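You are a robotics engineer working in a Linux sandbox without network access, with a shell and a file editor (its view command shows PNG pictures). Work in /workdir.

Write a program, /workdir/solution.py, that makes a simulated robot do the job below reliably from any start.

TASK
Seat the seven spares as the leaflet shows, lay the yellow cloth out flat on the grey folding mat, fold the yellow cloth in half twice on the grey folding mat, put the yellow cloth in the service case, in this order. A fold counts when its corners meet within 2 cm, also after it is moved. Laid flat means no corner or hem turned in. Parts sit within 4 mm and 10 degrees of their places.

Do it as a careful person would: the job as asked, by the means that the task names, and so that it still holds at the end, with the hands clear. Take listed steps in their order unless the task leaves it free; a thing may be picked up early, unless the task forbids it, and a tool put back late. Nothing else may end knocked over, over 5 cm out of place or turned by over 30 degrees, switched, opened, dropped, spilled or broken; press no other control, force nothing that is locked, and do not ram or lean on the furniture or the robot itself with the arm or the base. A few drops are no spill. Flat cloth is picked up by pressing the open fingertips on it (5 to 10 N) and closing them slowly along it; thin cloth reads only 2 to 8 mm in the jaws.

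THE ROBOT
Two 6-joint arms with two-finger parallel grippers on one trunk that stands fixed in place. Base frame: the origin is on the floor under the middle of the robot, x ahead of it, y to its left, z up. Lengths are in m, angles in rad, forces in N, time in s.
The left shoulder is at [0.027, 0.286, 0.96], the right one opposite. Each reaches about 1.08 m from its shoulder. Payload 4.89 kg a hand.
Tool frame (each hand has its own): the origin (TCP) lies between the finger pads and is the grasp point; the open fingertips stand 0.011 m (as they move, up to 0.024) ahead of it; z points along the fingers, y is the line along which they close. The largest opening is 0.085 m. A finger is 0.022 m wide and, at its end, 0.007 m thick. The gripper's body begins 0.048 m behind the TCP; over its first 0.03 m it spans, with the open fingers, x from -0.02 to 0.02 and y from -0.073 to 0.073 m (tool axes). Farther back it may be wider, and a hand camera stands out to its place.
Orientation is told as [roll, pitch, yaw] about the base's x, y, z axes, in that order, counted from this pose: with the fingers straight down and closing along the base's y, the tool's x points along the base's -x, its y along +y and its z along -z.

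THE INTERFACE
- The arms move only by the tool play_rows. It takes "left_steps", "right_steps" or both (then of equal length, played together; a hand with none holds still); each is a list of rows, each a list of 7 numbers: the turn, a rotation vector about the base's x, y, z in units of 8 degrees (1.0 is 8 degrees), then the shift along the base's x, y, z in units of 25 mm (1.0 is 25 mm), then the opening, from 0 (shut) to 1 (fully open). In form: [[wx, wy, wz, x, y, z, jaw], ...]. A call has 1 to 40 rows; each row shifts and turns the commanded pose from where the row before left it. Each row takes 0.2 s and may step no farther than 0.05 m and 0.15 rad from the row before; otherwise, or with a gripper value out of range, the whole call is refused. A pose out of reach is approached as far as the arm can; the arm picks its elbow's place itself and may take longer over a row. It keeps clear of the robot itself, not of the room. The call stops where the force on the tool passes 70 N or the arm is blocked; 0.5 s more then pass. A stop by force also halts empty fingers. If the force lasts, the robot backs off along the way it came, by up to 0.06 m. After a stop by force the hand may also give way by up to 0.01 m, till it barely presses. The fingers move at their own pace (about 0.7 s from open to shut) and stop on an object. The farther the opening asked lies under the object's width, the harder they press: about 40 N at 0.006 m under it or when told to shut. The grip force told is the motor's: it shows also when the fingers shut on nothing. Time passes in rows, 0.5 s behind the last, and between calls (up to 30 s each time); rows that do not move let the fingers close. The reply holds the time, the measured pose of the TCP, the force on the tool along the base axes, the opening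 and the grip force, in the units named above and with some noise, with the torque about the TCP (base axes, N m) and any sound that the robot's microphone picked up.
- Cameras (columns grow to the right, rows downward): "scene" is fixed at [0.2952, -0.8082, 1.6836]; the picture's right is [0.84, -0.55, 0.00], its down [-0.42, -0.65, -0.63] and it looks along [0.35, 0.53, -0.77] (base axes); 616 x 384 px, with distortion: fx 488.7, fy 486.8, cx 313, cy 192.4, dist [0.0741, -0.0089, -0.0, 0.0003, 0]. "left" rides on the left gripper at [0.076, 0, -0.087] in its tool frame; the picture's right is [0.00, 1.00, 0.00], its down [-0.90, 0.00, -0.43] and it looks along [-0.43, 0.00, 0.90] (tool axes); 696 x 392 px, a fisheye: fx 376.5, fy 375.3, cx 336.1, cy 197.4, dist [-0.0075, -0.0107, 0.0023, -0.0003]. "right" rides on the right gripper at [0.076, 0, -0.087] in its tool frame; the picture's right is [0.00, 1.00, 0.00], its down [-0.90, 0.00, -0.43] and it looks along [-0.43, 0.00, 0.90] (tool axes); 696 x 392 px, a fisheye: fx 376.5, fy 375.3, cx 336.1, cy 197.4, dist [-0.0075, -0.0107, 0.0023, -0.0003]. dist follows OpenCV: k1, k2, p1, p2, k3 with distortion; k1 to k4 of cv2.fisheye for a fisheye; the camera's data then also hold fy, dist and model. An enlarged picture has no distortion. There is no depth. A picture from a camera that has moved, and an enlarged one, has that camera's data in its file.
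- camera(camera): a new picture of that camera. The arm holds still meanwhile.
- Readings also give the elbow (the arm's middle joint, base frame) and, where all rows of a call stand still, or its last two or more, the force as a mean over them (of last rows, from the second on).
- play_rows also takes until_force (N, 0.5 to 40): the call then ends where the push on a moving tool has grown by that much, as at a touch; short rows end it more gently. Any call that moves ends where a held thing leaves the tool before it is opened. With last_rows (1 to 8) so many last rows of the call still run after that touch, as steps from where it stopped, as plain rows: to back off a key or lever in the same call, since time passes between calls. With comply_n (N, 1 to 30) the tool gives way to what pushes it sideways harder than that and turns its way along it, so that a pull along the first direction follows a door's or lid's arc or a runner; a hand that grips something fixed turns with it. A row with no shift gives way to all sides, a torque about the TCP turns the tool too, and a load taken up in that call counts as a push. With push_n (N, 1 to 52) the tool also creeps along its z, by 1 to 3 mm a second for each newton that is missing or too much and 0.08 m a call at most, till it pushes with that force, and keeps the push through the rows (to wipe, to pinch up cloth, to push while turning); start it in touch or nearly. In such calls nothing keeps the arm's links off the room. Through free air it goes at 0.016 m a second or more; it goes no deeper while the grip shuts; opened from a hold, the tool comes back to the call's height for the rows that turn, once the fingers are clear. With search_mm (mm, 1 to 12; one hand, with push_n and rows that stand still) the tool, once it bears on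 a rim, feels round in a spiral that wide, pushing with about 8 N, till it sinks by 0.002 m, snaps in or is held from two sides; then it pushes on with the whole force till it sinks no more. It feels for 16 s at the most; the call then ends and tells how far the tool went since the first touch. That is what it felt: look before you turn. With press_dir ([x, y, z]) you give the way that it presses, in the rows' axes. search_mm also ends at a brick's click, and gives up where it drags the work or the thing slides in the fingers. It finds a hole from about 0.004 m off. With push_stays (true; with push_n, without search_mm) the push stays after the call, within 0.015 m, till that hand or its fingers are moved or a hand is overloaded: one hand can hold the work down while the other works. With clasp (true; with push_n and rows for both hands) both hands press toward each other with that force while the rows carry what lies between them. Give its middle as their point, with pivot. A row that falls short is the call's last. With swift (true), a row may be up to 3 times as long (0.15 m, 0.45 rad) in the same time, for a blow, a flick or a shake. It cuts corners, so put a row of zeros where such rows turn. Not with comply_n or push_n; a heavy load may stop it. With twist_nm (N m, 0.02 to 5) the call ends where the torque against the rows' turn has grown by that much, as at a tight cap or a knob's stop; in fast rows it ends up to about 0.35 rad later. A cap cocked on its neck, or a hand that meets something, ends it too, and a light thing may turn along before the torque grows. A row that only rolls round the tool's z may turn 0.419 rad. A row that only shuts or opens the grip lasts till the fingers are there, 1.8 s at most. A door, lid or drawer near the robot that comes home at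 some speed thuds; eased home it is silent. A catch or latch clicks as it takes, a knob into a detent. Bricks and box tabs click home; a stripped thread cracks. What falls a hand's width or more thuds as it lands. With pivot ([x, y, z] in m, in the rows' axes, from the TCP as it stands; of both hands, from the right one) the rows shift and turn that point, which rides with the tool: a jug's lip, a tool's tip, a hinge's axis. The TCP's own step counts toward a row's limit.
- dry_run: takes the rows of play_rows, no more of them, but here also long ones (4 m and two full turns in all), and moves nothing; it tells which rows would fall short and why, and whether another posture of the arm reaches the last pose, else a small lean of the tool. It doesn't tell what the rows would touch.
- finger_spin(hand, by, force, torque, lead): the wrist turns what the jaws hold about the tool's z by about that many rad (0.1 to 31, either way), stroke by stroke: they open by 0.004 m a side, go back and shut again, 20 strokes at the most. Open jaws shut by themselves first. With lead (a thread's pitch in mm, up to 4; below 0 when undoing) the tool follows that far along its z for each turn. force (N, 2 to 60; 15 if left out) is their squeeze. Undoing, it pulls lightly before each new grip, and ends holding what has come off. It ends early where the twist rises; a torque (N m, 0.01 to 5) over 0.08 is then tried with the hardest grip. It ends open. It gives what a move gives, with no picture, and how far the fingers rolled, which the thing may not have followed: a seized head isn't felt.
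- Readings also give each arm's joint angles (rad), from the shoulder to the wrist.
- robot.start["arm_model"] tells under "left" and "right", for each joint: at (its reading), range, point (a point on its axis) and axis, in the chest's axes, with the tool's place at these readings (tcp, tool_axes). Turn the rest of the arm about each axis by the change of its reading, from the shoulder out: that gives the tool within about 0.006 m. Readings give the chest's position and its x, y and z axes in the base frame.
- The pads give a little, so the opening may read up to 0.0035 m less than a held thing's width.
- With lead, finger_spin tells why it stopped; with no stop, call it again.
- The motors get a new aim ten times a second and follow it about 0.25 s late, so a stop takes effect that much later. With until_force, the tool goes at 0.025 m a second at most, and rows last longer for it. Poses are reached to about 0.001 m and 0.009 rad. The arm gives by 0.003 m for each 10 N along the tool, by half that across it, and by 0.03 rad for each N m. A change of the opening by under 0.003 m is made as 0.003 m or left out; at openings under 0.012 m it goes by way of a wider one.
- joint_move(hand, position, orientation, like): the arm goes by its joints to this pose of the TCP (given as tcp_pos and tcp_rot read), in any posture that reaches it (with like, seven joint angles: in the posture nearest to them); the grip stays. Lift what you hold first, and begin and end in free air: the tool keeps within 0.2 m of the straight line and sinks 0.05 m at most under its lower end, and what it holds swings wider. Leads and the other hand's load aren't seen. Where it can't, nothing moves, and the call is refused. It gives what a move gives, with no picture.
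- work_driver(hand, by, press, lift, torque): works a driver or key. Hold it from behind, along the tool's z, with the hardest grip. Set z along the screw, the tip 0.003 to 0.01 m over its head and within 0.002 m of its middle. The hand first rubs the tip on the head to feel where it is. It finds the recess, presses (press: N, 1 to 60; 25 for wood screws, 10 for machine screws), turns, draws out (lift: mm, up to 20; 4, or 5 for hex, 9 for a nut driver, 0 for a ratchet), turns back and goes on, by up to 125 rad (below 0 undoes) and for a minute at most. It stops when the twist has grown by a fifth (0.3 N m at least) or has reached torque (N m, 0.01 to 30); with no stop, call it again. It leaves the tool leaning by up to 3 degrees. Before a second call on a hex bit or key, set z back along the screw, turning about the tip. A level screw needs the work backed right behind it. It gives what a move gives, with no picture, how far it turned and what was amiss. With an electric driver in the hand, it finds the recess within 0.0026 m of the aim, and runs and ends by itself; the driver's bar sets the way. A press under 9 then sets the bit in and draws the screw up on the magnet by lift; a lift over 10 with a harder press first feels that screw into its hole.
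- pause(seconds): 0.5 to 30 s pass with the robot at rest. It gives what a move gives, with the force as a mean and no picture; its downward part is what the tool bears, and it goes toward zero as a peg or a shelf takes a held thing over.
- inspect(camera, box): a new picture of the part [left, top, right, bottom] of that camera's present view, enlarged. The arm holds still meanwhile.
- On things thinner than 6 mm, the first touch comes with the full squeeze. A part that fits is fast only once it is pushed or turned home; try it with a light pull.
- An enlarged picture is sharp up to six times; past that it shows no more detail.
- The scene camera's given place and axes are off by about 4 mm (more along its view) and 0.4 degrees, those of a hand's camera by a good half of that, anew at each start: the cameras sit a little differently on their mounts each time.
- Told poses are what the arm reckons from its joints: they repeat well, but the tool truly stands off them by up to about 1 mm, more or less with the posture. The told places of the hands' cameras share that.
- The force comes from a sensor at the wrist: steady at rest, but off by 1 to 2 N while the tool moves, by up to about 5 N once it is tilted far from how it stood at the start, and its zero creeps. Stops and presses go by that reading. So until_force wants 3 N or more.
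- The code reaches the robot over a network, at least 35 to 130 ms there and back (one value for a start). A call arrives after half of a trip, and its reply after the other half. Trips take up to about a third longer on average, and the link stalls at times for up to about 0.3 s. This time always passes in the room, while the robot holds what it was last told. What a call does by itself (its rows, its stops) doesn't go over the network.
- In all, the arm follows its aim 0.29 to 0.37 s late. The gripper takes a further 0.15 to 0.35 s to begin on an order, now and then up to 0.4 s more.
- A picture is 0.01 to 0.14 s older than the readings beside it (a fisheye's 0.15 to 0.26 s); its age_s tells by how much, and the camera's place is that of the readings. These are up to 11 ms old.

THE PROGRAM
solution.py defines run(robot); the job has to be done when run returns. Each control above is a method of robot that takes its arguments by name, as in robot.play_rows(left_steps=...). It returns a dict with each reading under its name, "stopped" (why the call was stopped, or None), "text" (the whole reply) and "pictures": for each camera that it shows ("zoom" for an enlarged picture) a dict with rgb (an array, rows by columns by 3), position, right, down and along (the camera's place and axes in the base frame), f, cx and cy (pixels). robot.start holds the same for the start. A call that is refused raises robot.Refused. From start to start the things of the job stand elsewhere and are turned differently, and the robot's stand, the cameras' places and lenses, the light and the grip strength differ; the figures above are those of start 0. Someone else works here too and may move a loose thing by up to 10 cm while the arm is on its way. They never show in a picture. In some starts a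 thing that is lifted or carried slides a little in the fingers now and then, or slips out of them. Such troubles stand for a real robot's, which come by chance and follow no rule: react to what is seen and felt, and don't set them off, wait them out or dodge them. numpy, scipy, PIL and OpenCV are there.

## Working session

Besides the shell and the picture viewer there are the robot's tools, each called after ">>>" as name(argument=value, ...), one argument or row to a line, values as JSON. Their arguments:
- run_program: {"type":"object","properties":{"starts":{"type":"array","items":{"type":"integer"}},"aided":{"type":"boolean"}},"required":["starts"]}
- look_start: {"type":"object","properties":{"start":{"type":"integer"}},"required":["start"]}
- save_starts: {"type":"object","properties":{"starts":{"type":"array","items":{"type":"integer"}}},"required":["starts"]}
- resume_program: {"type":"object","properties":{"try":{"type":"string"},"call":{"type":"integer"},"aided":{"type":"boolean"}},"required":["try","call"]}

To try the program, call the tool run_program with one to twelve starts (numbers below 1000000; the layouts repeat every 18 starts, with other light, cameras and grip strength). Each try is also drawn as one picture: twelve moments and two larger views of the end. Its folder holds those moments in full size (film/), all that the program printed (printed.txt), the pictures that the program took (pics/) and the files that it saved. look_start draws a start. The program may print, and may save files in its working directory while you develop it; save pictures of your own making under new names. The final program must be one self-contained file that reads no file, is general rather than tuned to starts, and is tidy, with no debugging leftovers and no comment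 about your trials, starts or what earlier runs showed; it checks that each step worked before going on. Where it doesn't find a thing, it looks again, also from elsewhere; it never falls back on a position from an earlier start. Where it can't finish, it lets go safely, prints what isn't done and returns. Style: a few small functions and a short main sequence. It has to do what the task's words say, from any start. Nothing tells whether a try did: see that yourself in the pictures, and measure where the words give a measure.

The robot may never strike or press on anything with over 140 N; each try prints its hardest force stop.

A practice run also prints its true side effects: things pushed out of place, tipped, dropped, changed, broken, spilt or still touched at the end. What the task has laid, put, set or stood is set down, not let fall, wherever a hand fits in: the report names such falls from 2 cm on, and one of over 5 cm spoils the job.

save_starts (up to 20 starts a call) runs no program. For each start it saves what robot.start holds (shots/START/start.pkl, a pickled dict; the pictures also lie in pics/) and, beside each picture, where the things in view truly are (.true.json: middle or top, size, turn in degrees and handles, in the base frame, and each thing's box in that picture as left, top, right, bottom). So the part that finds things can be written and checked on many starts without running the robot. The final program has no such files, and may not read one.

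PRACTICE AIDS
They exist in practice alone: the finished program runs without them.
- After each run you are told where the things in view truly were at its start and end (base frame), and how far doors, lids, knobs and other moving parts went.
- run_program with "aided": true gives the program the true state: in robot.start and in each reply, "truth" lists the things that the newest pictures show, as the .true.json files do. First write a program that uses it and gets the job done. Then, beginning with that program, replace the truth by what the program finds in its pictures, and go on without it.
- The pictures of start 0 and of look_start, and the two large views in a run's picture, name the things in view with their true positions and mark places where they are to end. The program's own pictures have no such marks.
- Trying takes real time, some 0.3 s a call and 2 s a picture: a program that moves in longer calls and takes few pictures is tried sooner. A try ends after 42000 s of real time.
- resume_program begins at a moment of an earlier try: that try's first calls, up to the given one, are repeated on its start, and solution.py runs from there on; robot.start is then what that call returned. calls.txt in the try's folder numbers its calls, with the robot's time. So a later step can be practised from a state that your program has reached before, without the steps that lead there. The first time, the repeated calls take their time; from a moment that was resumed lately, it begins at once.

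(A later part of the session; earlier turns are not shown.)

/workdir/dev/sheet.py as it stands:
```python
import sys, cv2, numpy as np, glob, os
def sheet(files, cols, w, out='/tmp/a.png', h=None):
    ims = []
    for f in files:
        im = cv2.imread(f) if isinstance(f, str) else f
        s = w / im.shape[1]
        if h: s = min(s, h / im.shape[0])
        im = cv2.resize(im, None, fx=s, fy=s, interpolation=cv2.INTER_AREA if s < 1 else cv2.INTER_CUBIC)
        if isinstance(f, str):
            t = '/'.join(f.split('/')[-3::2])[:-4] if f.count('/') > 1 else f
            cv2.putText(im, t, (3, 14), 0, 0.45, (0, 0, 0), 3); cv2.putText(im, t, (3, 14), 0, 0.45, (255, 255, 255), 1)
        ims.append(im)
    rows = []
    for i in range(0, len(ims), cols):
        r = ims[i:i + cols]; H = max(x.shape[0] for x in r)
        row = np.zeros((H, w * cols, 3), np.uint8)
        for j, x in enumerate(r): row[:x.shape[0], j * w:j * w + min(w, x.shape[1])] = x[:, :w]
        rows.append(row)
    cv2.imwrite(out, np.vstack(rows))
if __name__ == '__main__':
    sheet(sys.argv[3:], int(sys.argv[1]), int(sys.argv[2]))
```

View /tmp/a.png

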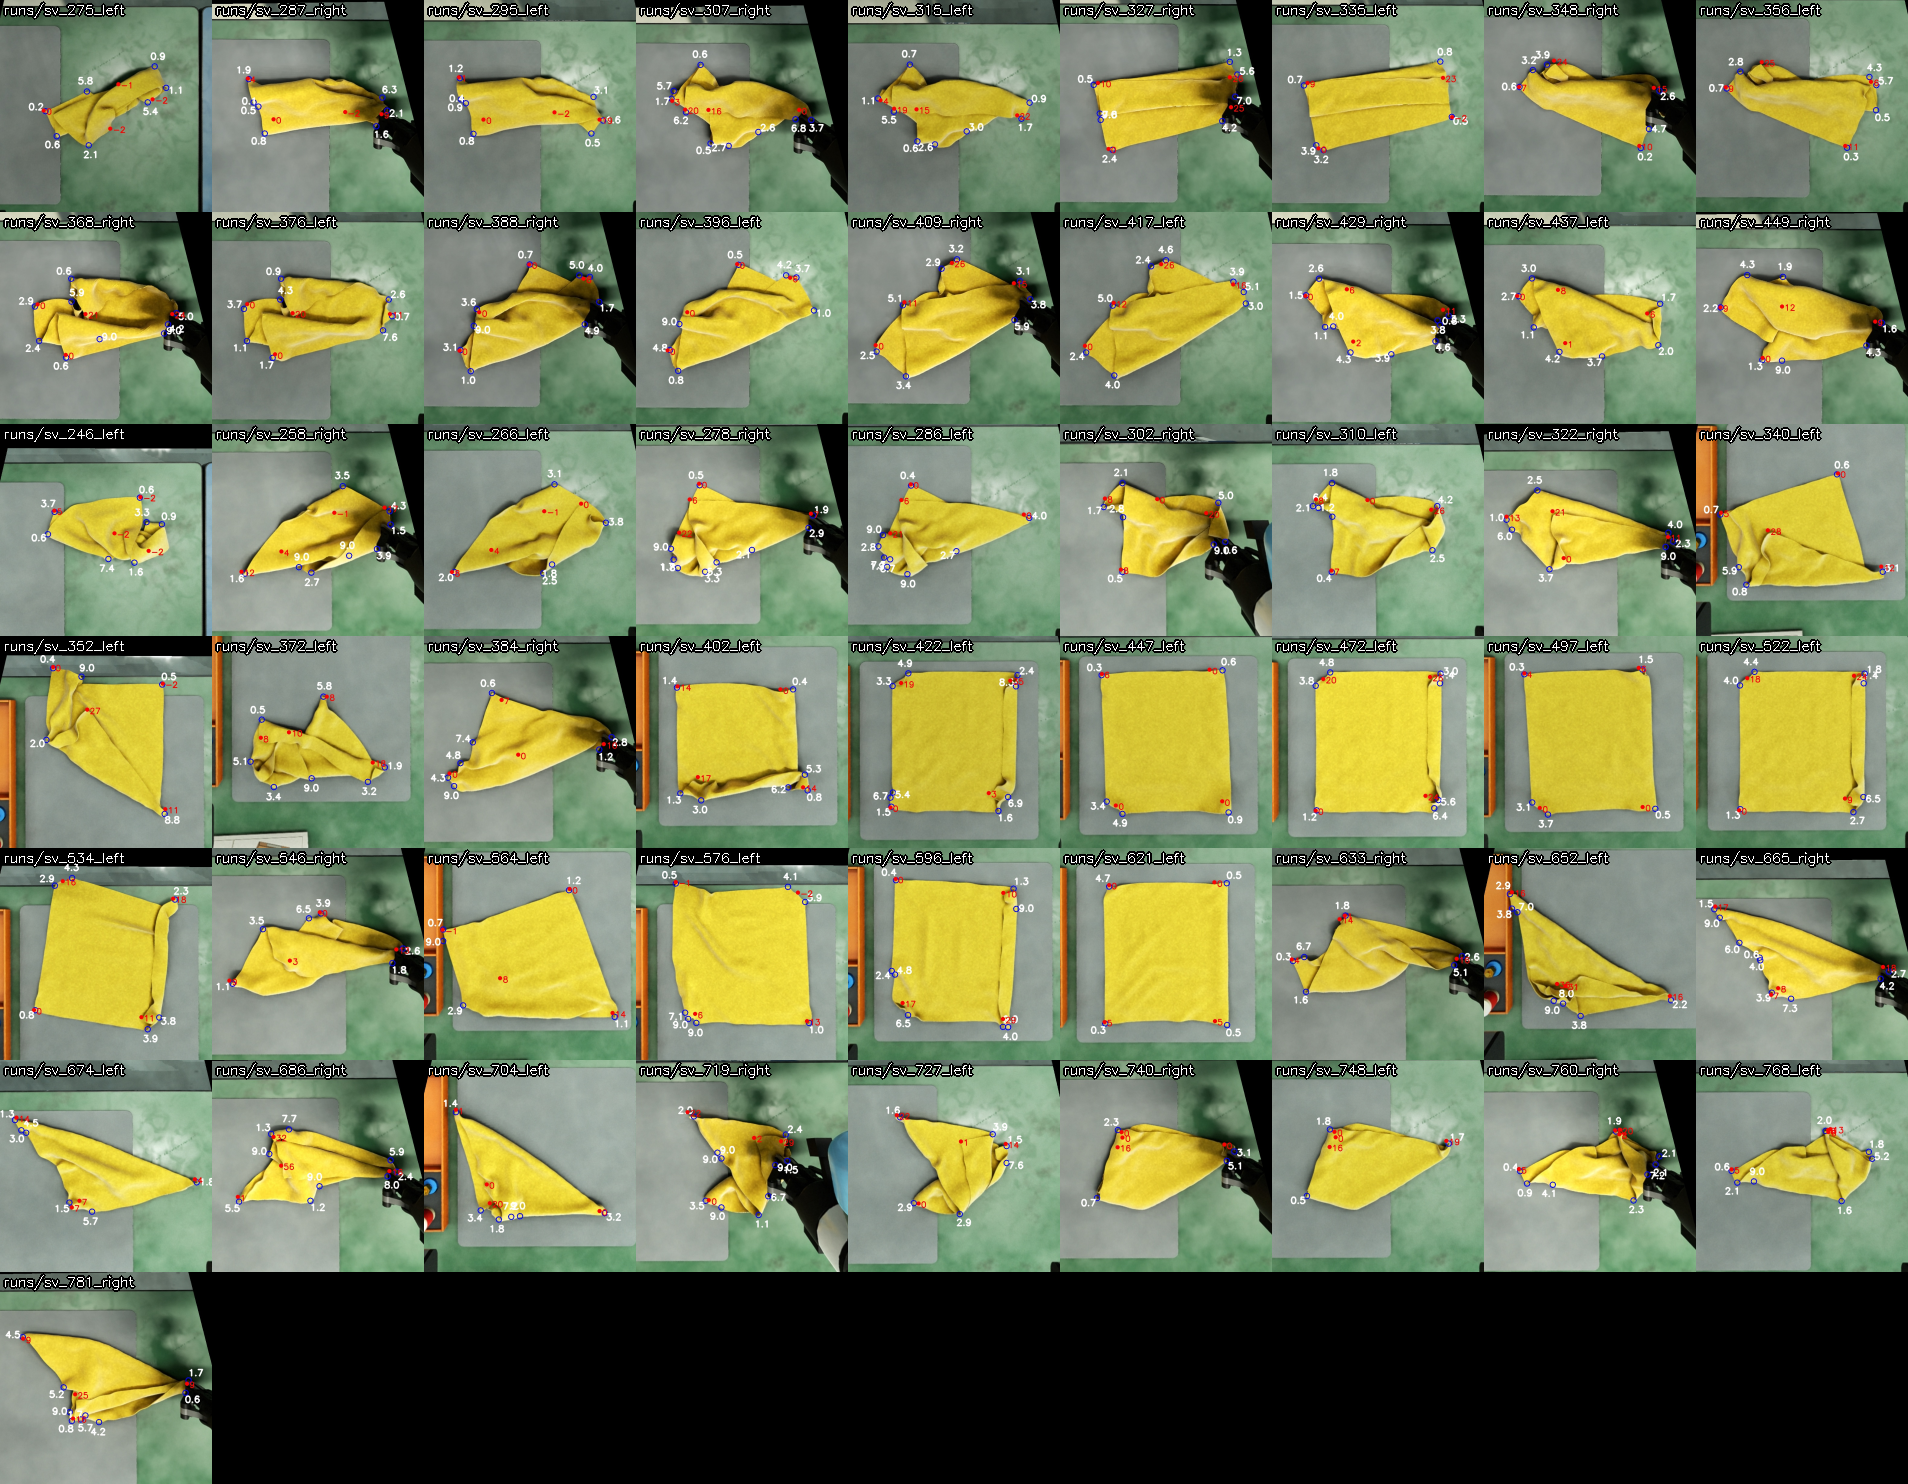

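```bash
cd /workdir && rm -f /tmp/a.png && sed -i 's/sheet(sys.argv\[3:\],/sheet([f for f in sys.argv[3:] if __import__("os").path.exists(f)],/' dev/sheet.py && python3 dev/sheet.py 4 400 runs/133_start134/sv_450_faces.jpg runs/133_start134/sv_452_faces.jpg $(ls runs/133_start134/sv_*over.jpg | head -1) runs/133_start134/sv_443_f0_s.jpg $(ls runs/128_start109/sv_*faces.jpg | tail -2) runs/128_start109/sv_*over.jpg runs/128_start109/sv_*f0_s.jpg $(ls runs/133_start141/sv_*faces.jpg | tail -2) runs/133_start141/sv_*over.jpg runs/133_start141/sv_*f0_s.jpg
```

```text
(no output)
```

View /tmp/a.png

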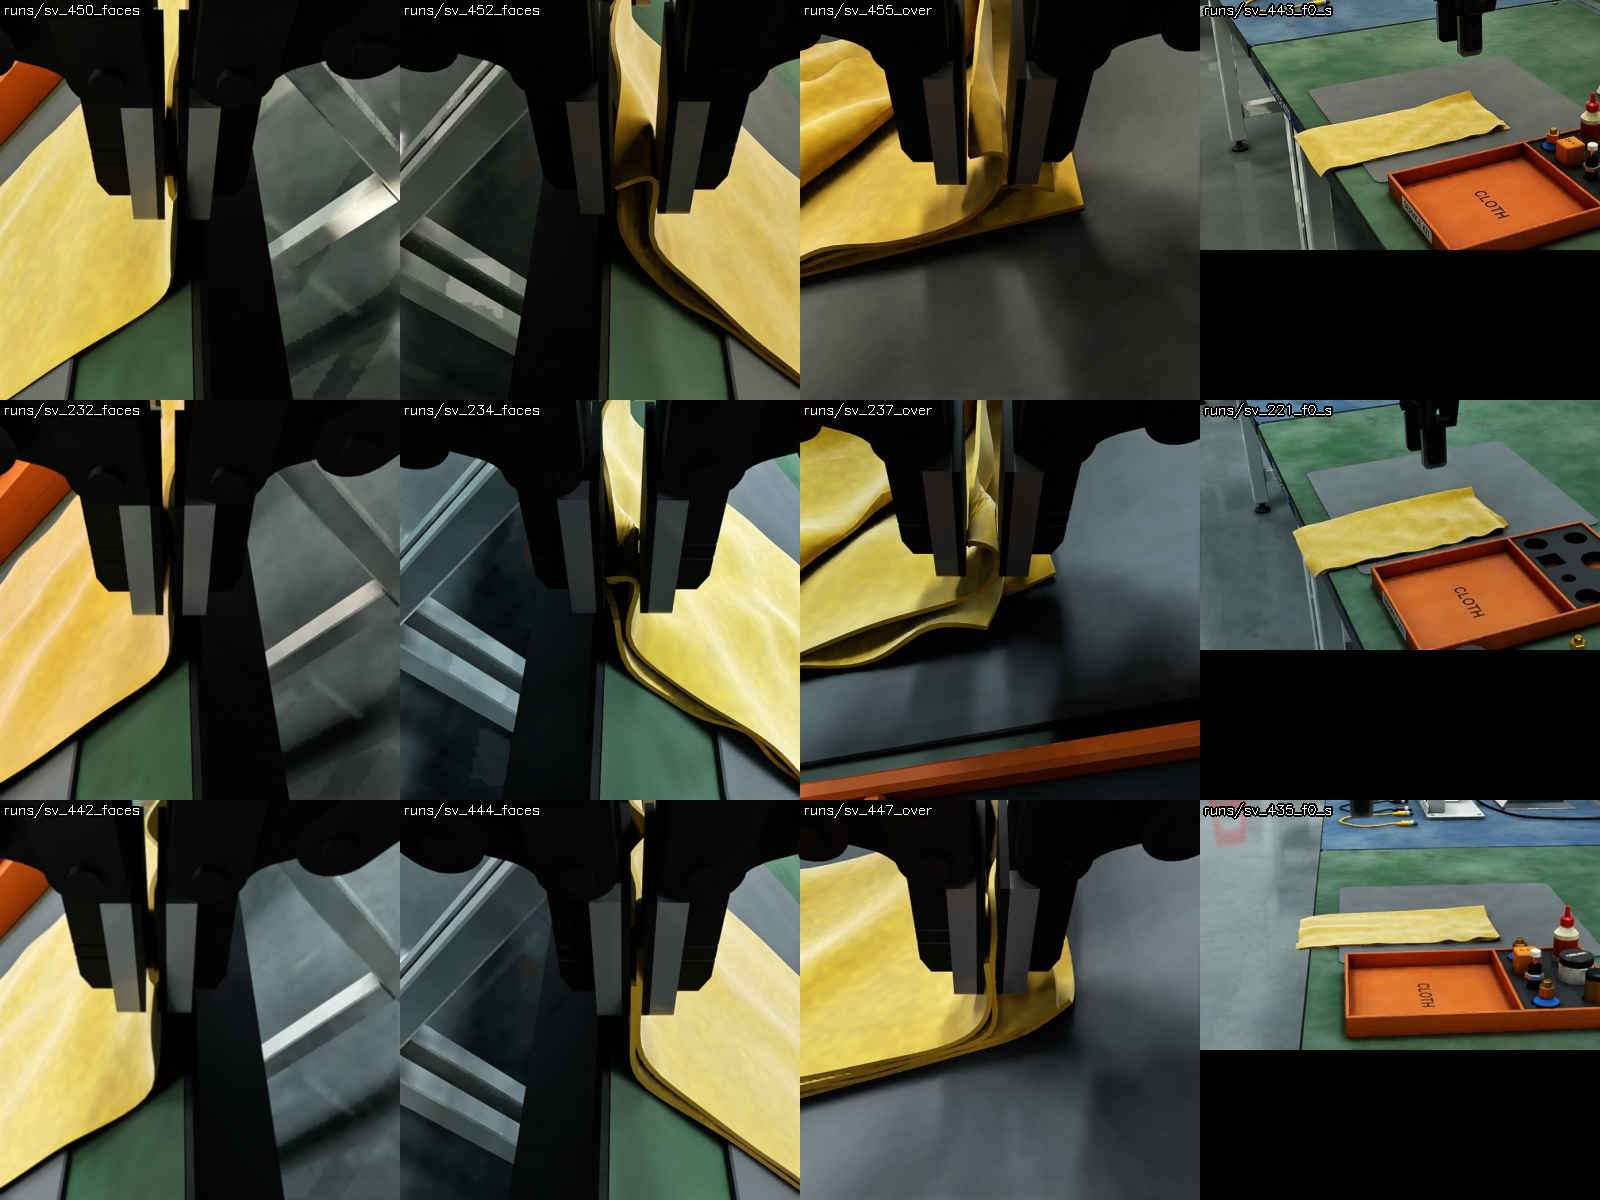

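```bash
cd /workdir; cp -r src /tmp/src_bak_0720; wc -l src/*.py; cat src/e_flat.py
```

```text
   203 src/a_base.py
   135 src/b_see.py
   466 src/c_spares.py
   187 src/d_see.py
   496 src/e_flat.py
   127 src/f_fold.py
    27 src/g_main.py
    17 src/m_cal.py
    13 src/m_cloth.py
    14 src/m_drop.py
   237 src/m_e1.py
    21 src/m_e2.py
    13 src/m_flat.py
    37 src/m_g1.py
    31 src/m_g2.py
    37 src/m_h1.py
    33 src/m_h2.py
    14 src/m_spares.py
    19 src/m_t1.py
    33 src/m_t2.py
    22 src/m_t3.py
    37 src/m_u1.py
    42 src/m_u2.py
    23 src/m_u3.py
    14 src/m_u4.py
    35 src/m_v1.py
    12 src/m_v2.py
    39 src/m_v3.py
    16 src/m_v4.py
    50 src/m_w1.py
    46 src/m_w2.py
    12 src/m_w3.py
     6 src/m_w4.py
    35 src/m_w5.py
    29 src/m_w6.py
    31 src/m_x1.py
    28 src/m_x2.py
    22 src/m_x3.py
    30 src/m_x4.py
    26 src/m_x5.py
    33 src/m_y1.py
    49 src/m_y2.py
    25 src/m_y3.py
    20 src/m_y4.py
    22 src/m_y5.py
    18 src/m_z1.py
    40 src/m_z2.py
    31 src/m_z3.py
    37 src/m_z4.py
    26 src/m_z5.py
     2 src/state.py
    54 src/x_dev.py
   187 src/x_e.py
   112 src/x_g.py
    47 src/x_prim.py
    27 src/x_s.py
    20 src/x_u.py
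    23 src/x_v.py
    52 src/x_w.py
  3540 total


# ---------------------------------------------------------------- handling the cloth

BITE = 0.037
CAP = [1500]  #D


def cloth_place(scene):
    """Where the flat cloth's middle is to be: on the mat, a little toward where both arms reach best."""
    far_off = not reaches('left', np.r_[scene.mat[:2] + [0.1, 0], TABLE + 0.06], 0)
    return scene.mat[:2] + ([-0.024, 0.02] if far_off else [np.clip(0.3 * (0.6 - scene.mat[0]), -0.012, 0.012), 0])


def far_yaws(scene):
    """The hands' yaws at the far hem. Where the right one must lean, its camera is turned away from the case."""
    return dict(left=-90, right=90 if reaches('right', np.r_[cloth_place(scene) + [0.12, -0.085], TABLE + 0.05], 90, 6) else -90)


def finger_goal(hand, inside, z, opening, slant, tip, yaw, pitch=0):
    """The goal with the outer fingertip inside a tip of the cloth, the lower one z over the mat and the hand slanted outward.
    The slant gives way to the trunk and to the arm's reach."""
    side = np.sign(along(yaw + 90) @ tip.out)
    out = side * along(yaw + 90)
    if (slant * out)[0] < -5:
        slant = np.clip(slant, *np.array([-1, 1]) * np.interp(tip.at[0] - inside * out[0], [0.37, 0.47], [18, 45]))
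    toward = np.sign(along(yaw) @ (tip.at - ARM_ROOT[hand][:2]))
    slants = np.linspace(slant, np.clip(slant, -10, 10), 20)
    for pitch, slant in [(pitch, less) for less in slants] + [(pitch + toward * more, slants[-1]) for more in range(51)]:
        frame = axes(yaw, pitch, -side * slant)
        middle = tip.at - out * (inside + opening / 2 * np.cos(np.radians(slant)))
        rise = z + (opening / 2 + 0.007) * abs(frame[2, 1]) + 0.008 * abs(frame[2, 0])
        point = np.r_[middle, MAT_TOP + rise] - frame[:, 2] * tip_ahead(opening)
        if reaches(hand, point + [0, 0, 0.025], yaw, pitch, -side * slant):
            break
    return dict(p=point, yaw=yaw, tilt=(pitch, -side * slant), w=opening)


def fingers(grips, inside, z, opening=0, slant=0, **leg):
    """A leg of finger goals for grips, which give each hand its tip, its yaw and perhaps a pitch."""
    return {**{hand: finger_goal(hand, inside, z, opening, slant, *grip) for hand, grip in grips.items()}, **leg}


def each(hands, n=None, **goal):
    return {**dict.fromkeys(hands, goal), 'n': n} if n else dict.fromkeys(hands, goal)


def has_cloth(arms, *hands):
    return all(arms.jaw[hand] == 0 and arms.width(hand) > 0.0009 for hand in hands)


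def hand_yaw(hand, tip, usual, scene):
    """The yaw that closes the fingers most nearly across a tip, near the usual one, and what it costs in awkwardness."""
    points = obstacles(scene)

    def cost(yaw):
        pitch = abs(lean(hand, np.r_[tip.at, MAT_TOP + 0.05], yaw, level=True)[0])
        room = clearance(tip.at - 0.015 * tip.out, yaw, 0.042, MAT_TOP, scene)
        camera = norm(points - [*tip.at - 0.076 * along(yaw), TABLE + 0.11 - 0.0015 * pitch]).min()
        return (abs(wrap(yaw - 90 - heading(tip.out), 180)) / 30 + max(0, abs(yaw - usual) - 75) / 30 + max(0, pitch - 20) / 5
                + 9 * (room < 0.003 or camera < 0.035 or tip.at[0] < scene.brink + 0.015))

    yaws = -35 * SIDE[hand] + wrap(heading(tip.out) + np.arange(0, 360, 15) + 35 * SIDE[hand])
    return min((cost(yaw), yaw) for yaw in yaws if abs(yaw + 35 * SIDE[hand]) < 145)[::-1]


def hover(arms, goals):
    """Bring hands from wherever they are to 5 cm over their goals; tells whether they got there."""
    far = {hand: norm((arms.pos(hand) - goal['p'])[:2]) > 0.06 for hand, goal in goals.items()}
    rise = {hand: dict(by=[0, 0, max(0, TABLE + 0.06 + 0.1 * far[hand] - arms.pos(hand)[2])]) for hand in goals}
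    high = [{hand: dict(goals[hand], by=[0, 0, 0.14]) for hand in goals if far[hand]}] * any(far.values())
    return arms.move(rise, *high, {hand: dict(goal, by=[0, 0, 0.05]) for hand, goal in goals.items()})


def close_along(arms, hands, *legs):
    """Press the fingertips on the cloth and shut them along it by way of the legs; shut them anew on a pleat that gave way."""
    arms.move(each(hands, 4), *legs, each(hands, w=0), push_n=7)
    if arms.reading['stopped']:
        arms.move(each(hands, w=0), push_n=7)
    for _ in range(3):
        loose = [hand for hand in hands if arms.width(hand) > 0.004 and arms.reading[hand + '_finger_force'] < 12]
        arms.say('tighten', *loose)  #D
        if loose:
            arms.move({hand: dict(w=arms.width(hand) + 0.003) for hand in loose}, each(loose, w=0), each(loose, 2), push_n=7)


def pinch(arms, grips, bite=BITE, thick=0.0012):
    """Pinch the cloth at its edge: one finger presses on it while the other, down on the mat, ploughs the edge up against that one."""
    def jaws(opening, z=0.003, **leg):
        slant = min(17, np.degrees(thick / (opening + 0.007)))
        return fingers(empty, bite - opening, z, opening, slant, **leg)

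    wide = bite + 0.002 + thick
    for _ in range(3):
        empty = {hand: grip for hand, grip in grips.items() if not has_cloth(arms, hand)}
        if not hover(arms, jaws(wide)):
            return False
        empty = {hand: (edge_near(arms, hand, tip), yaw) for hand, (tip, yaw) in empty.items()}
        if any(tip is None for tip, _ in empty.values()):
            return False
        arms.move(jaws(wide, 0.03))
        arms.move(jaws(wide, 0.009, step=0.005), jaws(wide, step=0.0021), until_force=8)
        if any(arms.pos(hand)[2] > goal['p'][2] + 0.012 for hand, goal in jaws(wide).items()):
            log('   LANDED HIGH')  #D
            arms.move(each(empty, 2, by=[0, 0, 0.04]))
            return False
        close_along(arms, empty, *[jaws(opening, n=2) for opening in np.linspace(wide, 0.015, 4)[1:]])
        arms.say('shut', *empty)  #D
        arms.move(each(empty, 2, by=[0, 0, 0.02 if thick < 0.002 else 0.01]))
        arms.say('pinch', *empty)  #D
        if has_cloth(arms, *grips):
            return True
    return False


def gather(arms, grips):
    """Pinch up a ridge of cloth across each tip; tells whether all hands hold one.
    The fingertips come down toward the hems, to sweep a curled one outward."""
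    def at(back, z, **leg):
        moved = {hand: (tip._replace(at=tip.at + back * unit(middle - tip.at)), *rest) for hand, (tip, *rest) in empty.items()}
        return fingers(moved, -0.021, z, 0.042, **leg)

    middle = np.mean([tip.at for tip, *_ in grips.values()], 0)
    for _ in range(3):
        empty = {hand: grip for hand, grip in grips.items() if not has_cloth(arms, hand)}
        if not hover(arms, at(0, 0.004)):
            return False
        arms.move(at(0.015, 0.022, step=0.015), at(0.015, 0.012, n=2), at(0.003, 0.005, n=4), at(0, 0.004, n=1), until_force=15)
        close_along(arms, empty, each(empty, 7, w=0.014))
        arms.move(each(empty, 3, by=[0, 0, 0.02]))
        arms.say('gathered', *empty)  #D
        if has_cloth(arms, *grips):
            return True
    return False


def release(arms):
    """Lower whatever holds the cloth to the table, open it and lift it clear."""
    for hand in HANDS:
        if arms.jaw[hand] == 0:
            if has_cloth(arms, hand) and arms.pos(hand)[2] > TABLE + 0.05:
                arms.go(hand, dict(p=[*arms.pos(hand)[:2], TABLE + 0.04]), step=0.005, until_force=4)
            arms.go(hand, dict(w=0.04), dict(by=[0, 0, 0.06]))


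def visit(arms, scene, tips):
    """For each tip that can be got at, a grip of the nearer hand, with the other one out of its way."""
    for tip in sorted(tips, key=lambda tip: (tip.at[1] > scene.mat[1] - 0.05, heading(tip.out))):
        hand = 'left' if tip.at[1] > scene.mat[1] - 0.05 else 'right'
        yaw, cost = hand_yaw(hand, tip._replace(at=tip.at + 0.01 * tip.out), arms.angles(hand)[0], scene)
        log('   visit', hand, tip.at, round(heading(tip.out)), round(tip.flaw * 1000), round(yaw), round(cost, 1))  #D
        if cost < 6:
            stand_by(arms, HANDS[hand == 'left'], scene)
            yield {hand: (tip, yaw)}, tip.flaw


def iron(arms, grip, depth):
    """Pin the cloth with one finger, skim outward with the other and press it down on what is turned up."""
    def spread(opening, z=0.002, skim=0.004, **leg):
        return fingers(grip, pin - opening, z, opening, -np.degrees(skim / (opening + 0.007)), **leg)

    pin = np.clip(depth + 0.04, 0.06, 0.09)
    if hover(arms, spread(0.016)):
        arms.move(spread(0.016, 0.015, step=0.02), spread(0.016, n=3))
        strokes = [spread(opening, n=3) for opening in np.linspace(0.016, pin - 0.012, 5)[1:]]
        arms.move(each(grip, 3), *strokes, each(grip, 2), spread(pin - 0.012, skim=0, n=4), each(grip, 3), push_n=6)
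        arms.move(each(grip, 3, by=[0, 0, 0.05]))


def uncurl(arms, grip, height, pile=0):
    """Bend a raised corner the other way: press its tip down and push it back a little, so that the cloth behind it arches.
    The inner finger stands higher by the pile of further layers under it."""
    def at(more, z, opening=0.026, **leg):
        return fingers(grip, inside + more, z + pile / 2, opening, np.degrees(pile / (opening + 0.007)), **leg)

    inside, push = 0.004 - 0.6 * height, np.clip(height, 0.007, 0.012)
    if hover(arms, at(0.02, 0)):
        arms.move(at(0.02, 0.02, n=2), at(0.016, 0.012, n=2), at(0.002, 0.005, n=4), at(0, 0.004, n=1))
        arms.move(each(grip, 4), at(push, 0.003, 0.026 - push, n=4), each(grip, 4), push_n=6)
        arms.move(each(grip, 3, by=[0, 0, 0.05]))


# ---------------------------------------------------------------- laying the cloth flat

def trail(arms, scene, hand):
    """Let the cloth hang from one hand and draw it out along the mat; tells whether it is still held."""
    def at(y, z):
        return dict(p=[scene.mat[0] - 0.03, scene.mat[1] + y, z], yaw=0)

    here = arms.pos(hand)
    arms.go(hand, dict(p=[*(here[:2] + at(-0.12, 0)['p'][:2]) / 2, TABLE + 0.36]), at(-0.17, TABLE + 0.43), step=0.04)
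    if has_cloth(arms, hand):
        arms.go(hand, at(-0.05, TABLE + 0.36), at(0.22, TABLE + 0.08), at(0.28, TABLE + 0.035), step=0.035)
    arms.say('trailed', hand)  #D
    return has_cloth(arms, hand)


def pluck(arms, scene, cloth):
    """Where no corner can be got at, pinch the cloth up farther inside, lift it clear and draw it out along the mat."""
    def room(at):
        return min(clearance(at, 0, 0.042, MAT_TOP, scene), cv2.pointPolygonTest(np.float32(cloth.outline), tuple(at), True))

    at = max((cloth.outline[::15] + cloth.outline.mean(0)) / 2, key=room)
    hand = 'left' if at[1] > scene.mat[1] - 0.1 else 'right'
    stand_by(arms, HANDS[hand == 'left'], scene)
    log('   pluck', hand, at, room(at))  #D
    if room(at) > 0.003 and gather(arms, {hand: (Tip(at, along(90)), 0)}):
        arms.go(hand, dict(by=[0, 0, 0.2]), step=0.02)
        trail(arms, scene, hand)
    release(arms)


def lay(arms, scene, by_corners):
    """Spread the cloth between both hands, let it hang before the table, draw it over the edge onto the mat and let go."""
    start, span = (arms.pos('left') + arms.pos('right'))[:2] / 2, (arms.pos('left') - arms.pos('right'))[:2]
    yaws = dict(left=-90, right=90) if by_corners else far_yaws(scene)
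    width, turn = norm(span), wrap(heading(span) - 90)
    edge, (x, y) = scene.brink, cloth_place(scene)

    def both(x, z, y=y, skew=0):
        return {hand: dict(p=[*[x, y] + side * along(90 + skew) * width / 2, TABLE + z], yaw=yaws[hand]) for hand, side in SIDE.items()}

    legs = []
    for part in 0.25, 0.5, 0.75, 1:
        at = start + part * ([edge + 0.1, y] - start)
        legs.append(both(at[0], min(0.34, 0.06 + 0.4 * part), at[1], (1 - part) * turn))
        for hand in HANDS:
            legs[-1][hand]['yaw'] += (1 - part) * (arms.angles(hand)[0] - yaws[hand])
    arms.move(*legs, step=0.04)
    log('   span before %.3f' % width)  #D
    width = max(width, 0.3) if by_corners else width + 0.015
    arms.move(both(edge + 0.1, 0.34), step=0.005, until_force=3)
    arms.say('taut', *HANDS)  #D
    width = arms.pos('left')[1] - arms.pos('right')[1] - 0.005
    log('   span %.3f' % width)  #D
    if has_cloth(arms, *HANDS):
        arms.move(both(edge - 0.04, 0.33), both(edge - 0.04, 0.14))
        arms.move(both(edge + 0.05, 0.08 if by_corners else 0.1), step=0.04)
    if by_corners:
        end, short = x + CLOTH / 2 - np.clip((CLOTH - width) / 2, 0.012, 0.035), both(x + 0.035, 0.05)
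        yaws = dict(left=-45, right=45)
        arms.move(dict(short, step=0.035), both(end, 0.04), step=0.02)
    else:
        hems = {hand: (Tip(np.array([x + CLOTH / 2, y + side * width / 2]), along(0)), yaws[hand]) for hand, side in SIDE.items()}
        arms.move(fingers(hems, 0.1, 0.08, step=0.03), fingers(hems, BITE, 0.05, step=0.015))
        arms.move(each(HANDS, w=OPEN), each(HANDS, 3), each(HANDS, 3, by=[0.02, 0, 0.02]))
    arms.say('laid', *HANDS)  #D


def overhang(scene):
    """How far a hem is to stand out over the table's edge; less where the trunk leaves no room to slant the hands."""
    return P.hang if scene.brink > 0.35 else P.hang17


def hem_grip(left, right):
    """Each hand's y and pitch on the near hem: the wrists keep apart, and away from the left shoulder."""
    splay, away = np.clip(200 * (0.2 - left + right), 0, 25), np.clip(150 * (left - 0.12), 0, 15)
    return dict(left=(left, splay - away), right=(right, splay + away))


def on_hem(grip, x, z, slant, opening=0, shift=0, **leg):
    """A leg with both hands closing along x and slanted toward the robot, the nearer fingertips at x and z over the table."""
    cos, sin = along(slant)
    for hand, (y, pitch) in grip.items():
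        yaw, roll = -90 * SIDE[hand], slant * SIDE[hand]
        tip = [x, y + shift, TABLE + z] + opening / 2 * np.array([cos, 0, sin]) - 0.011 * abs(along(pitch)[1]) * np.array([sin, 0, -cos])
        leg[hand] = dict(p=tip - tip_ahead(opening) * axes(yaw, pitch, roll)[:, 2], yaw=yaw, tilt=(pitch, roll), w=opening)
    return leg


def least_slant(grip, x, shift, wanted):
    """The slant nearest to the wanted one with which both hands reach x."""
    return next((slant for slant in range(wanted, 50) if all(reaches(hand, goal['p'], goal['yaw'], *goal['tilt'])
                                                             for hand, goal in on_hem(grip, x, 0.04, slant, 0, shift).items())), 50)


def take_faces(arms, scene, grip):
    """Scoop up the hem that overhangs the table's edge and grip it by its faces, which does not crease it.
    Gives the hands' slant, or None if they do not both hold it."""
    def at(x, z, opening=0.06, **leg):
        return on_hem(grip, scene.brink + x, max(z, 0.004 - opening * along(slant)[1] + 0.002 * (slant > 20)), slant, opening, **leg)

    hang = overhang(scene)
    hover(arms, on_hem(grip, scene.brink, 0.03, 0, 0.06))
    for slant in range(45, 0, -5):
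        if arms.can(at(-hang - 0.025, 0.03), at(-hang - 0.025, -0.024)):
            break
    arms.move(at(-hang - 0.025, 0.03), at(-hang - 0.025, -0.024), step=0.025)
    arms.move(at(-0.012, -0.024), step=0.012, until_force=8)
    arms.move(at(-0.01, -0.009, 0.035, n=4), each(HANDS, 2), at(0.014 - hang, 0.001, 0.014, n=5), at(0.017 - hang, 0.0065, 0.004, n=1),
              each(HANDS, w=0), each(HANDS, 2))
    arms.say('faces%d' % slant, *HANDS)  #D
    if SNAP: [snap(arms, h, np.r_[scene.brink, grip[h][0], 0.75], 0.05, 'faces') for h in HANDS]  #D
    if has_cloth(arms, *HANDS):
        return slant
    arms.move(at(-0.01, -0.009, 0.035, n=4), each(HANDS, 3), at(-hang - 0.025, -0.024), at(-hang - 0.025, 0.05), step=0.02)
    return None


def slide_out(arms, scene, hems, hang):
    """Press on the cloth just inside two places of its hem and push them out over the table's edge; gives them as then seen."""
    span, middle = hems['left'].at - hems['right'].at, (hems['left'].at + hems['right'].at) / 2
    goal = np.array([scene.brink - hang, np.clip(middle[1], scene.mat[1] - 0.01, scene.mat[1] + 0.03)])
    pitches = hem_grip(goal[1] + norm(span) / 2, goal[1] - norm(span) / 2)

    def grips(part):
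        pose = np.r_[middle + part * (goal - middle), (1 - part) * (heading(span) - 90)]
        return {hand: (Tip(placed([0, side * norm(span) / 2], pose), along(pose[2] + 180)), pose[2] - 90 * side, pitches[hand][1])
                for hand, side in SIDE.items()}

    if not hover(arms, fingers(grips(0), 0.025, 0.004, 0.016)):
        return None
    arms.move(fingers(grips(0), 0.025, 0.015, 0.016, step=0.02), fingers(grips(0), 0.025, 0.004, 0.016, n=3))
    arms.move(each(HANDS, 4), *[fingers(grips(part), 0.025, 0.004, 0.016, step=0.015) for part in (1 / 3, 2 / 3, 1)], each(HANDS, 2), push_n=5)
    arms.say('slid', *HANDS)  #D
    arms.move(each(HANDS, 3, by=[0, 0, 0.06]))
    seen = {hand: edge_near(arms, hand, tip, lowest=True) for hand, (tip, *_) in grips(1).items()}
    log('   overhang', [tip and round((scene.brink - tip.at[0]) * 1000) for tip in seen.values()], [[round((scene.brink - c[0]) * 1000), round((c[2] - 0.741) * 1000)] for t in arms.thing('yellow cloth') for c in t['own_corners'] if c[0] < scene.brink + 0.05])  #D
    return seen if all(seen.values()) else None


def turn_over(arms, scene, hems):
    """Take the near hem by its faces, let the cloth hang before the table and draw it onto the mat, other side up."""
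    edge, hang, (x, y) = scene.brink, overhang(scene), cloth_place(scene)
    for goal in hang + 0.002, hang, hang - 0.004, hang - 0.008:
        hems = slide_out(arms, scene, hems, goal)
        if not hems:
            return False
        grip = hem_grip(hems['left'].at[1], hems['right'].at[1])
        slant = all(-0.011 < edge - tip.at[0] - hang < 0.008 for tip in hems.values()) and take_faces(arms, scene, grip)
        if slant:
            break
    else:
        return False

    def at(x, z, slant=0, **leg):
        return on_hem(grip, x, z, slant, shift=shift, **leg)

    shift, end = y - (grip['left'][0] + grip['right'][0]) / 2, x + CLOTH / 2 - 0.012
    arms.move(on_hem(grip, edge + 0.03, 0.1, slant, step=0.02), at(edge + 0.08, 0.2, slant / 2), at(edge + 0.08, 0.3), step=0.035)
    arms.say('hung', *HANDS)  #D
    if has_cloth(arms, *HANDS):
        arms.move(at(edge - 0.04, 0.29), at(edge - 0.04, 0.12), at(edge + 0.05, 0.08), step=0.04)
    slant = least_slant(grip, end, shift, P.lay)
    arms.move(at(end - 0.06, 0.06, slant, step=0.03), at(end, 0.018, slant), step=0.015)
    arms.say('laid', *HANDS)  #D
    arms.move(each(HANDS, w=0.06), each(HANDS, 3), each(HANDS, 3, by=[0, 0, 0.04]))
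    return True


def near_hem(cloth):
    """A place for each hand on a straight hem that faces the robot; None if there is no such hem.
    It is close to a corner that lies open, and leaves one that is turned in free to fall out."""
    ends = []
    for a, b in permutations(cloth.tips, 2):
        span, hem = a.at - b.at, np.roll(cloth.outline, -a.index, 0)[:(b.index - a.index) % len(cloth.outline)]
        bow = abs(cross(hem - b.at, unit(span))).max()
        if 0.24 < norm(span) < 0.29 and abs(wrap(heading(span) - 90)) < 40 and bow < 0.018 and a.flaw + b.flaw < 5:
            ends.append((a.flaw + b.flaw + bow / 0.008, a.at, b.at))
    if cloth.area > 0.85:
        ends = [(0, *corners_of(cloth)[[3, 0]])]
    if not ends:
        return None
    _, left, right = min(ends, key=lambda end: end[0])
    inside = [P.corner if any(tip.flaw < 2 and norm(tip.at - end) < 0.012 for tip in cloth.tips) else 0.04 for end in (left, right)]
    return dict(left=hem_at(left, right, inside[0] / norm(left - right)), right=hem_at(left, right, 1 - inside[1] / norm(left - right)))


def hem_pair(hems, scene):
    """Grips to pinch the hem at these places, or None if the hands cannot get there."""
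    turn = heading(hems['left'].at - hems['right'].at) - 90
    fits = {hand: hand_yaw(hand, tip, far_yaws(scene)[hand] + turn, scene) for hand, tip in hems.items()}
    return {hand: (tip, fits[hand][0]) for hand, tip in hems.items()} if max(cost for _, cost in fits.values()) < 3 else None


def best_pair(cloth, scene, failed):
    """Grips at the two tips most like neighbouring corners, or None."""
    pairs = []
    for a, b in permutations(cloth.tips, 2):
        span = a.at - b.at
        if 0.18 < norm(span) < 0.3 and abs(wrap(heading(span) - 80)) < 90:
            beyond = cross(span, cloth.outline.mean(0) - b.at) < 0
            first, second = (a, b) if beyond else (b, a)
            hem = np.roll(cloth.outline, -first.index, 0)[:(second.index - first.index) % len(cloth.outline)]
            cost = a.flaw + b.flaw + max(0, abs(norm(span) - CLOTH) - 0.005) / 0.015 + abs(wrap(heading(span) - 90)) / 60
            cost += abs(cross(hem - b.at, unit(span))).max() / 0.015 + 4 * (tries_at(a.at, failed) + tries_at(b.at, failed))
            pairs.append((cost + (not beyond), len(pairs), dict(left=a, right=b), heading(span)))
    for cost, _, tips, way in sorted(pairs)[:4]:
        fits = {hand: hand_yaw(hand, tip, way - 180 * (hand == 'left'), scene) for hand, tip in tips.items()}
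        log('   pair %.1f' % cost, tips['left'].at, tips['right'].at, fits)  #D
        if max(cost for _, cost in fits.values()) < 3:
            return {hand: (tip, fits[hand][0]) for hand, tip in tips.items()}
    return None


def best_corner(cloth, scene, last, failed):
    """A grip for one hand at the likeliest corner, far from the last grip if there was one, or None."""
    grips = []
    for tip in cloth.tips:
        hand = 'left' if tip.at[1] > scene.mat[1] - 0.2 and norm(tip.at - ARM_ROOT['left'][:2]) < norm(tip.at - ARM_ROOT['right'][:2]) + 0.15 else 'right'
        yaw, cost = hand_yaw(hand, tip, 0, scene)
        if cost < 8:
            cost += tip.flaw - sum(norm(tip.at - place) for place in last) / 0.02 + 9 * tries_at(tip.at, failed)
            grips.append((cost, len(grips), {hand: (tip, yaw)}))
    log('   corner', grips and min(grips))  #D
    return min(grips)[2] if grips else None


def neighbour(arms, scene):
    """With the cloth trailing from a corner in the left hand, a grip for the right at the next corner or the hem near it, or None."""
    held = arms.pos('left')[:2]
    cloth = see_cloth(arms, scene, held - [0, 0.2], 'right')
    if cloth is None or norm(cloth.outline - held).max() < 0.3:
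        return None
    reach = norm(cloth.outline - held)
    axis, ring = unit(cloth.outline[reach.argmax()] - held), np.flatnonzero(abs(reach - 0.26) < 0.02)
    widest = ring[abs(cross(cloth.outline[ring] - held, axis)).argmax()]
    hem = hem_at(*cloth.outline.take([widest - 8, widest + 8], 0, mode='wrap'), 0.5)._replace(flaw=1.5)
    tip = min([hem] + [tip for tip in cloth.tips if 0.21 < norm(tip.at - held) < 0.28], key=lambda tip: tip.flaw)
    yaw, cost = hand_yaw('right', tip, heading(held - tip.at), scene)
    log('   neighbour', tip, yaw, cost)  #D
    return {'right': (tip, yaw)} if cost < 4 else None


def in_place(cloth, scene):
    """Whether the cloth lies about square on the mat and within its edges."""
    corners = local(corners_of(cloth), scene.mat)
    return abs(corners).max() < 0.176 and abs(wrap(heading(corners[1] - corners[0]))) < 10


def lies_flat(cloth, scene):
    whole = abs(sides_of(corners_of(cloth)) - CLOTH - 0.003).max() < 0.011
    return whole and in_place(cloth, scene) and clean_corners(cloth) and not flaws(cloth, 0.018)


def smooth(arms, scene, cloth):
    """Iron out what is turned in on the open cloth and flatten its raised corners; gives the cloth as it then lies."""
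    turned_in = flaws(cloth, 0.012, seams(cloth))
    if 0 < len(turned_in) <= 8:
        for job in visit(arms, scene, turned_in):
            iron(arms, *job)
        cloth = find_cloth(arms, scene, cloth_place(scene))
    for _ in range(2):
        raised = [tip for tip in corner_tips(arms, scene, cloth) if tip.flaw > P.raised]
        if not raised:
            break
        for job in visit(arms, scene, raised):
            uncurl(arms, *job)
        cloth = find_cloth(arms, scene, cloth_place(scene))
    return cloth


def flatten(arms, scene, at):
    """Lay the cloth out flat on the mat: take it up by ever better corners until it is open, then smooth both its sides."""
    last, failed, areas, turns = [], [], [0], 0
    for _ in range(30):
        if arms.reading['clock'] > CAP[0]: break  #D
        cloth = find_cloth(arms, scene, at)
        at = cloth_place(scene)
        if turns and cloth.area > 0.92 and in_place(cloth, scene):
            cloth = smooth(arms, scene, cloth)
            log('SMOOTH', turns, arms.n, round(arms.reading['clock'])); truth_gaps(arms)  #D
            if turns >= P.turns and lies_flat(cloth, scene):
                return cloth
        gaining = cloth.area > 0.55 and (len(areas) < 3 or cloth.area > min(0.9 + 0.2 * (len(areas) > 7), max(areas[:-1]) + 0.04))
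        hems = gaining and len(failed) < 2 and near_hem(cloth)
        if hems and scene.brink > P.brink and not failed:
            if turn_over(arms, scene, hems):
                last, areas, turns = [], areas + [cloth.area], turns + 1
            else:
                failed.append(hems['left'].at)
            continue
        hem = hems and cloth.area > 0.85 and hem_pair(hems, scene)
        grips = hem or gaining and best_pair(cloth, scene, failed) or best_corner(cloth, scene, last, failed)
        if not grips or floor_at(cloth.outline.mean(0), scene) > MAT_TOP:
            pluck(arms, scene, cloth)
            last, failed, areas, turns = [], [], [0], 0
            continue
        if len(grips) == 1:
            stand_by(arms, HANDS['left' in grips], scene)
        if not pinch(arms, grips):
            failed += [tip.at for hand, (tip, _) in grips.items() if not has_cloth(arms, hand)]
            release(arms)
            stand_by(arms, 'left', scene)
            scene.case = find_case(arms, scene.filled, scene.case)
        elif len(grips) == 2:
            lay(arms, scene, not hem)
            last, failed, areas, turns = [], [], areas + [cloth.area], P.turns if hem else 0
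        else:
            last, failed, areas, turns = [arms.pos(hand)[:2] for hand in grips if trail(arms, scene, hand)], [], [0], 0
            grips = has_cloth(arms, 'left') and neighbour(arms, scene)
            if grips and pinch(arms, grips):
                lay(arms, scene, True)
                last = []
        release(arms)
    raise Unfinished('the cloth could not be laid flat')
```

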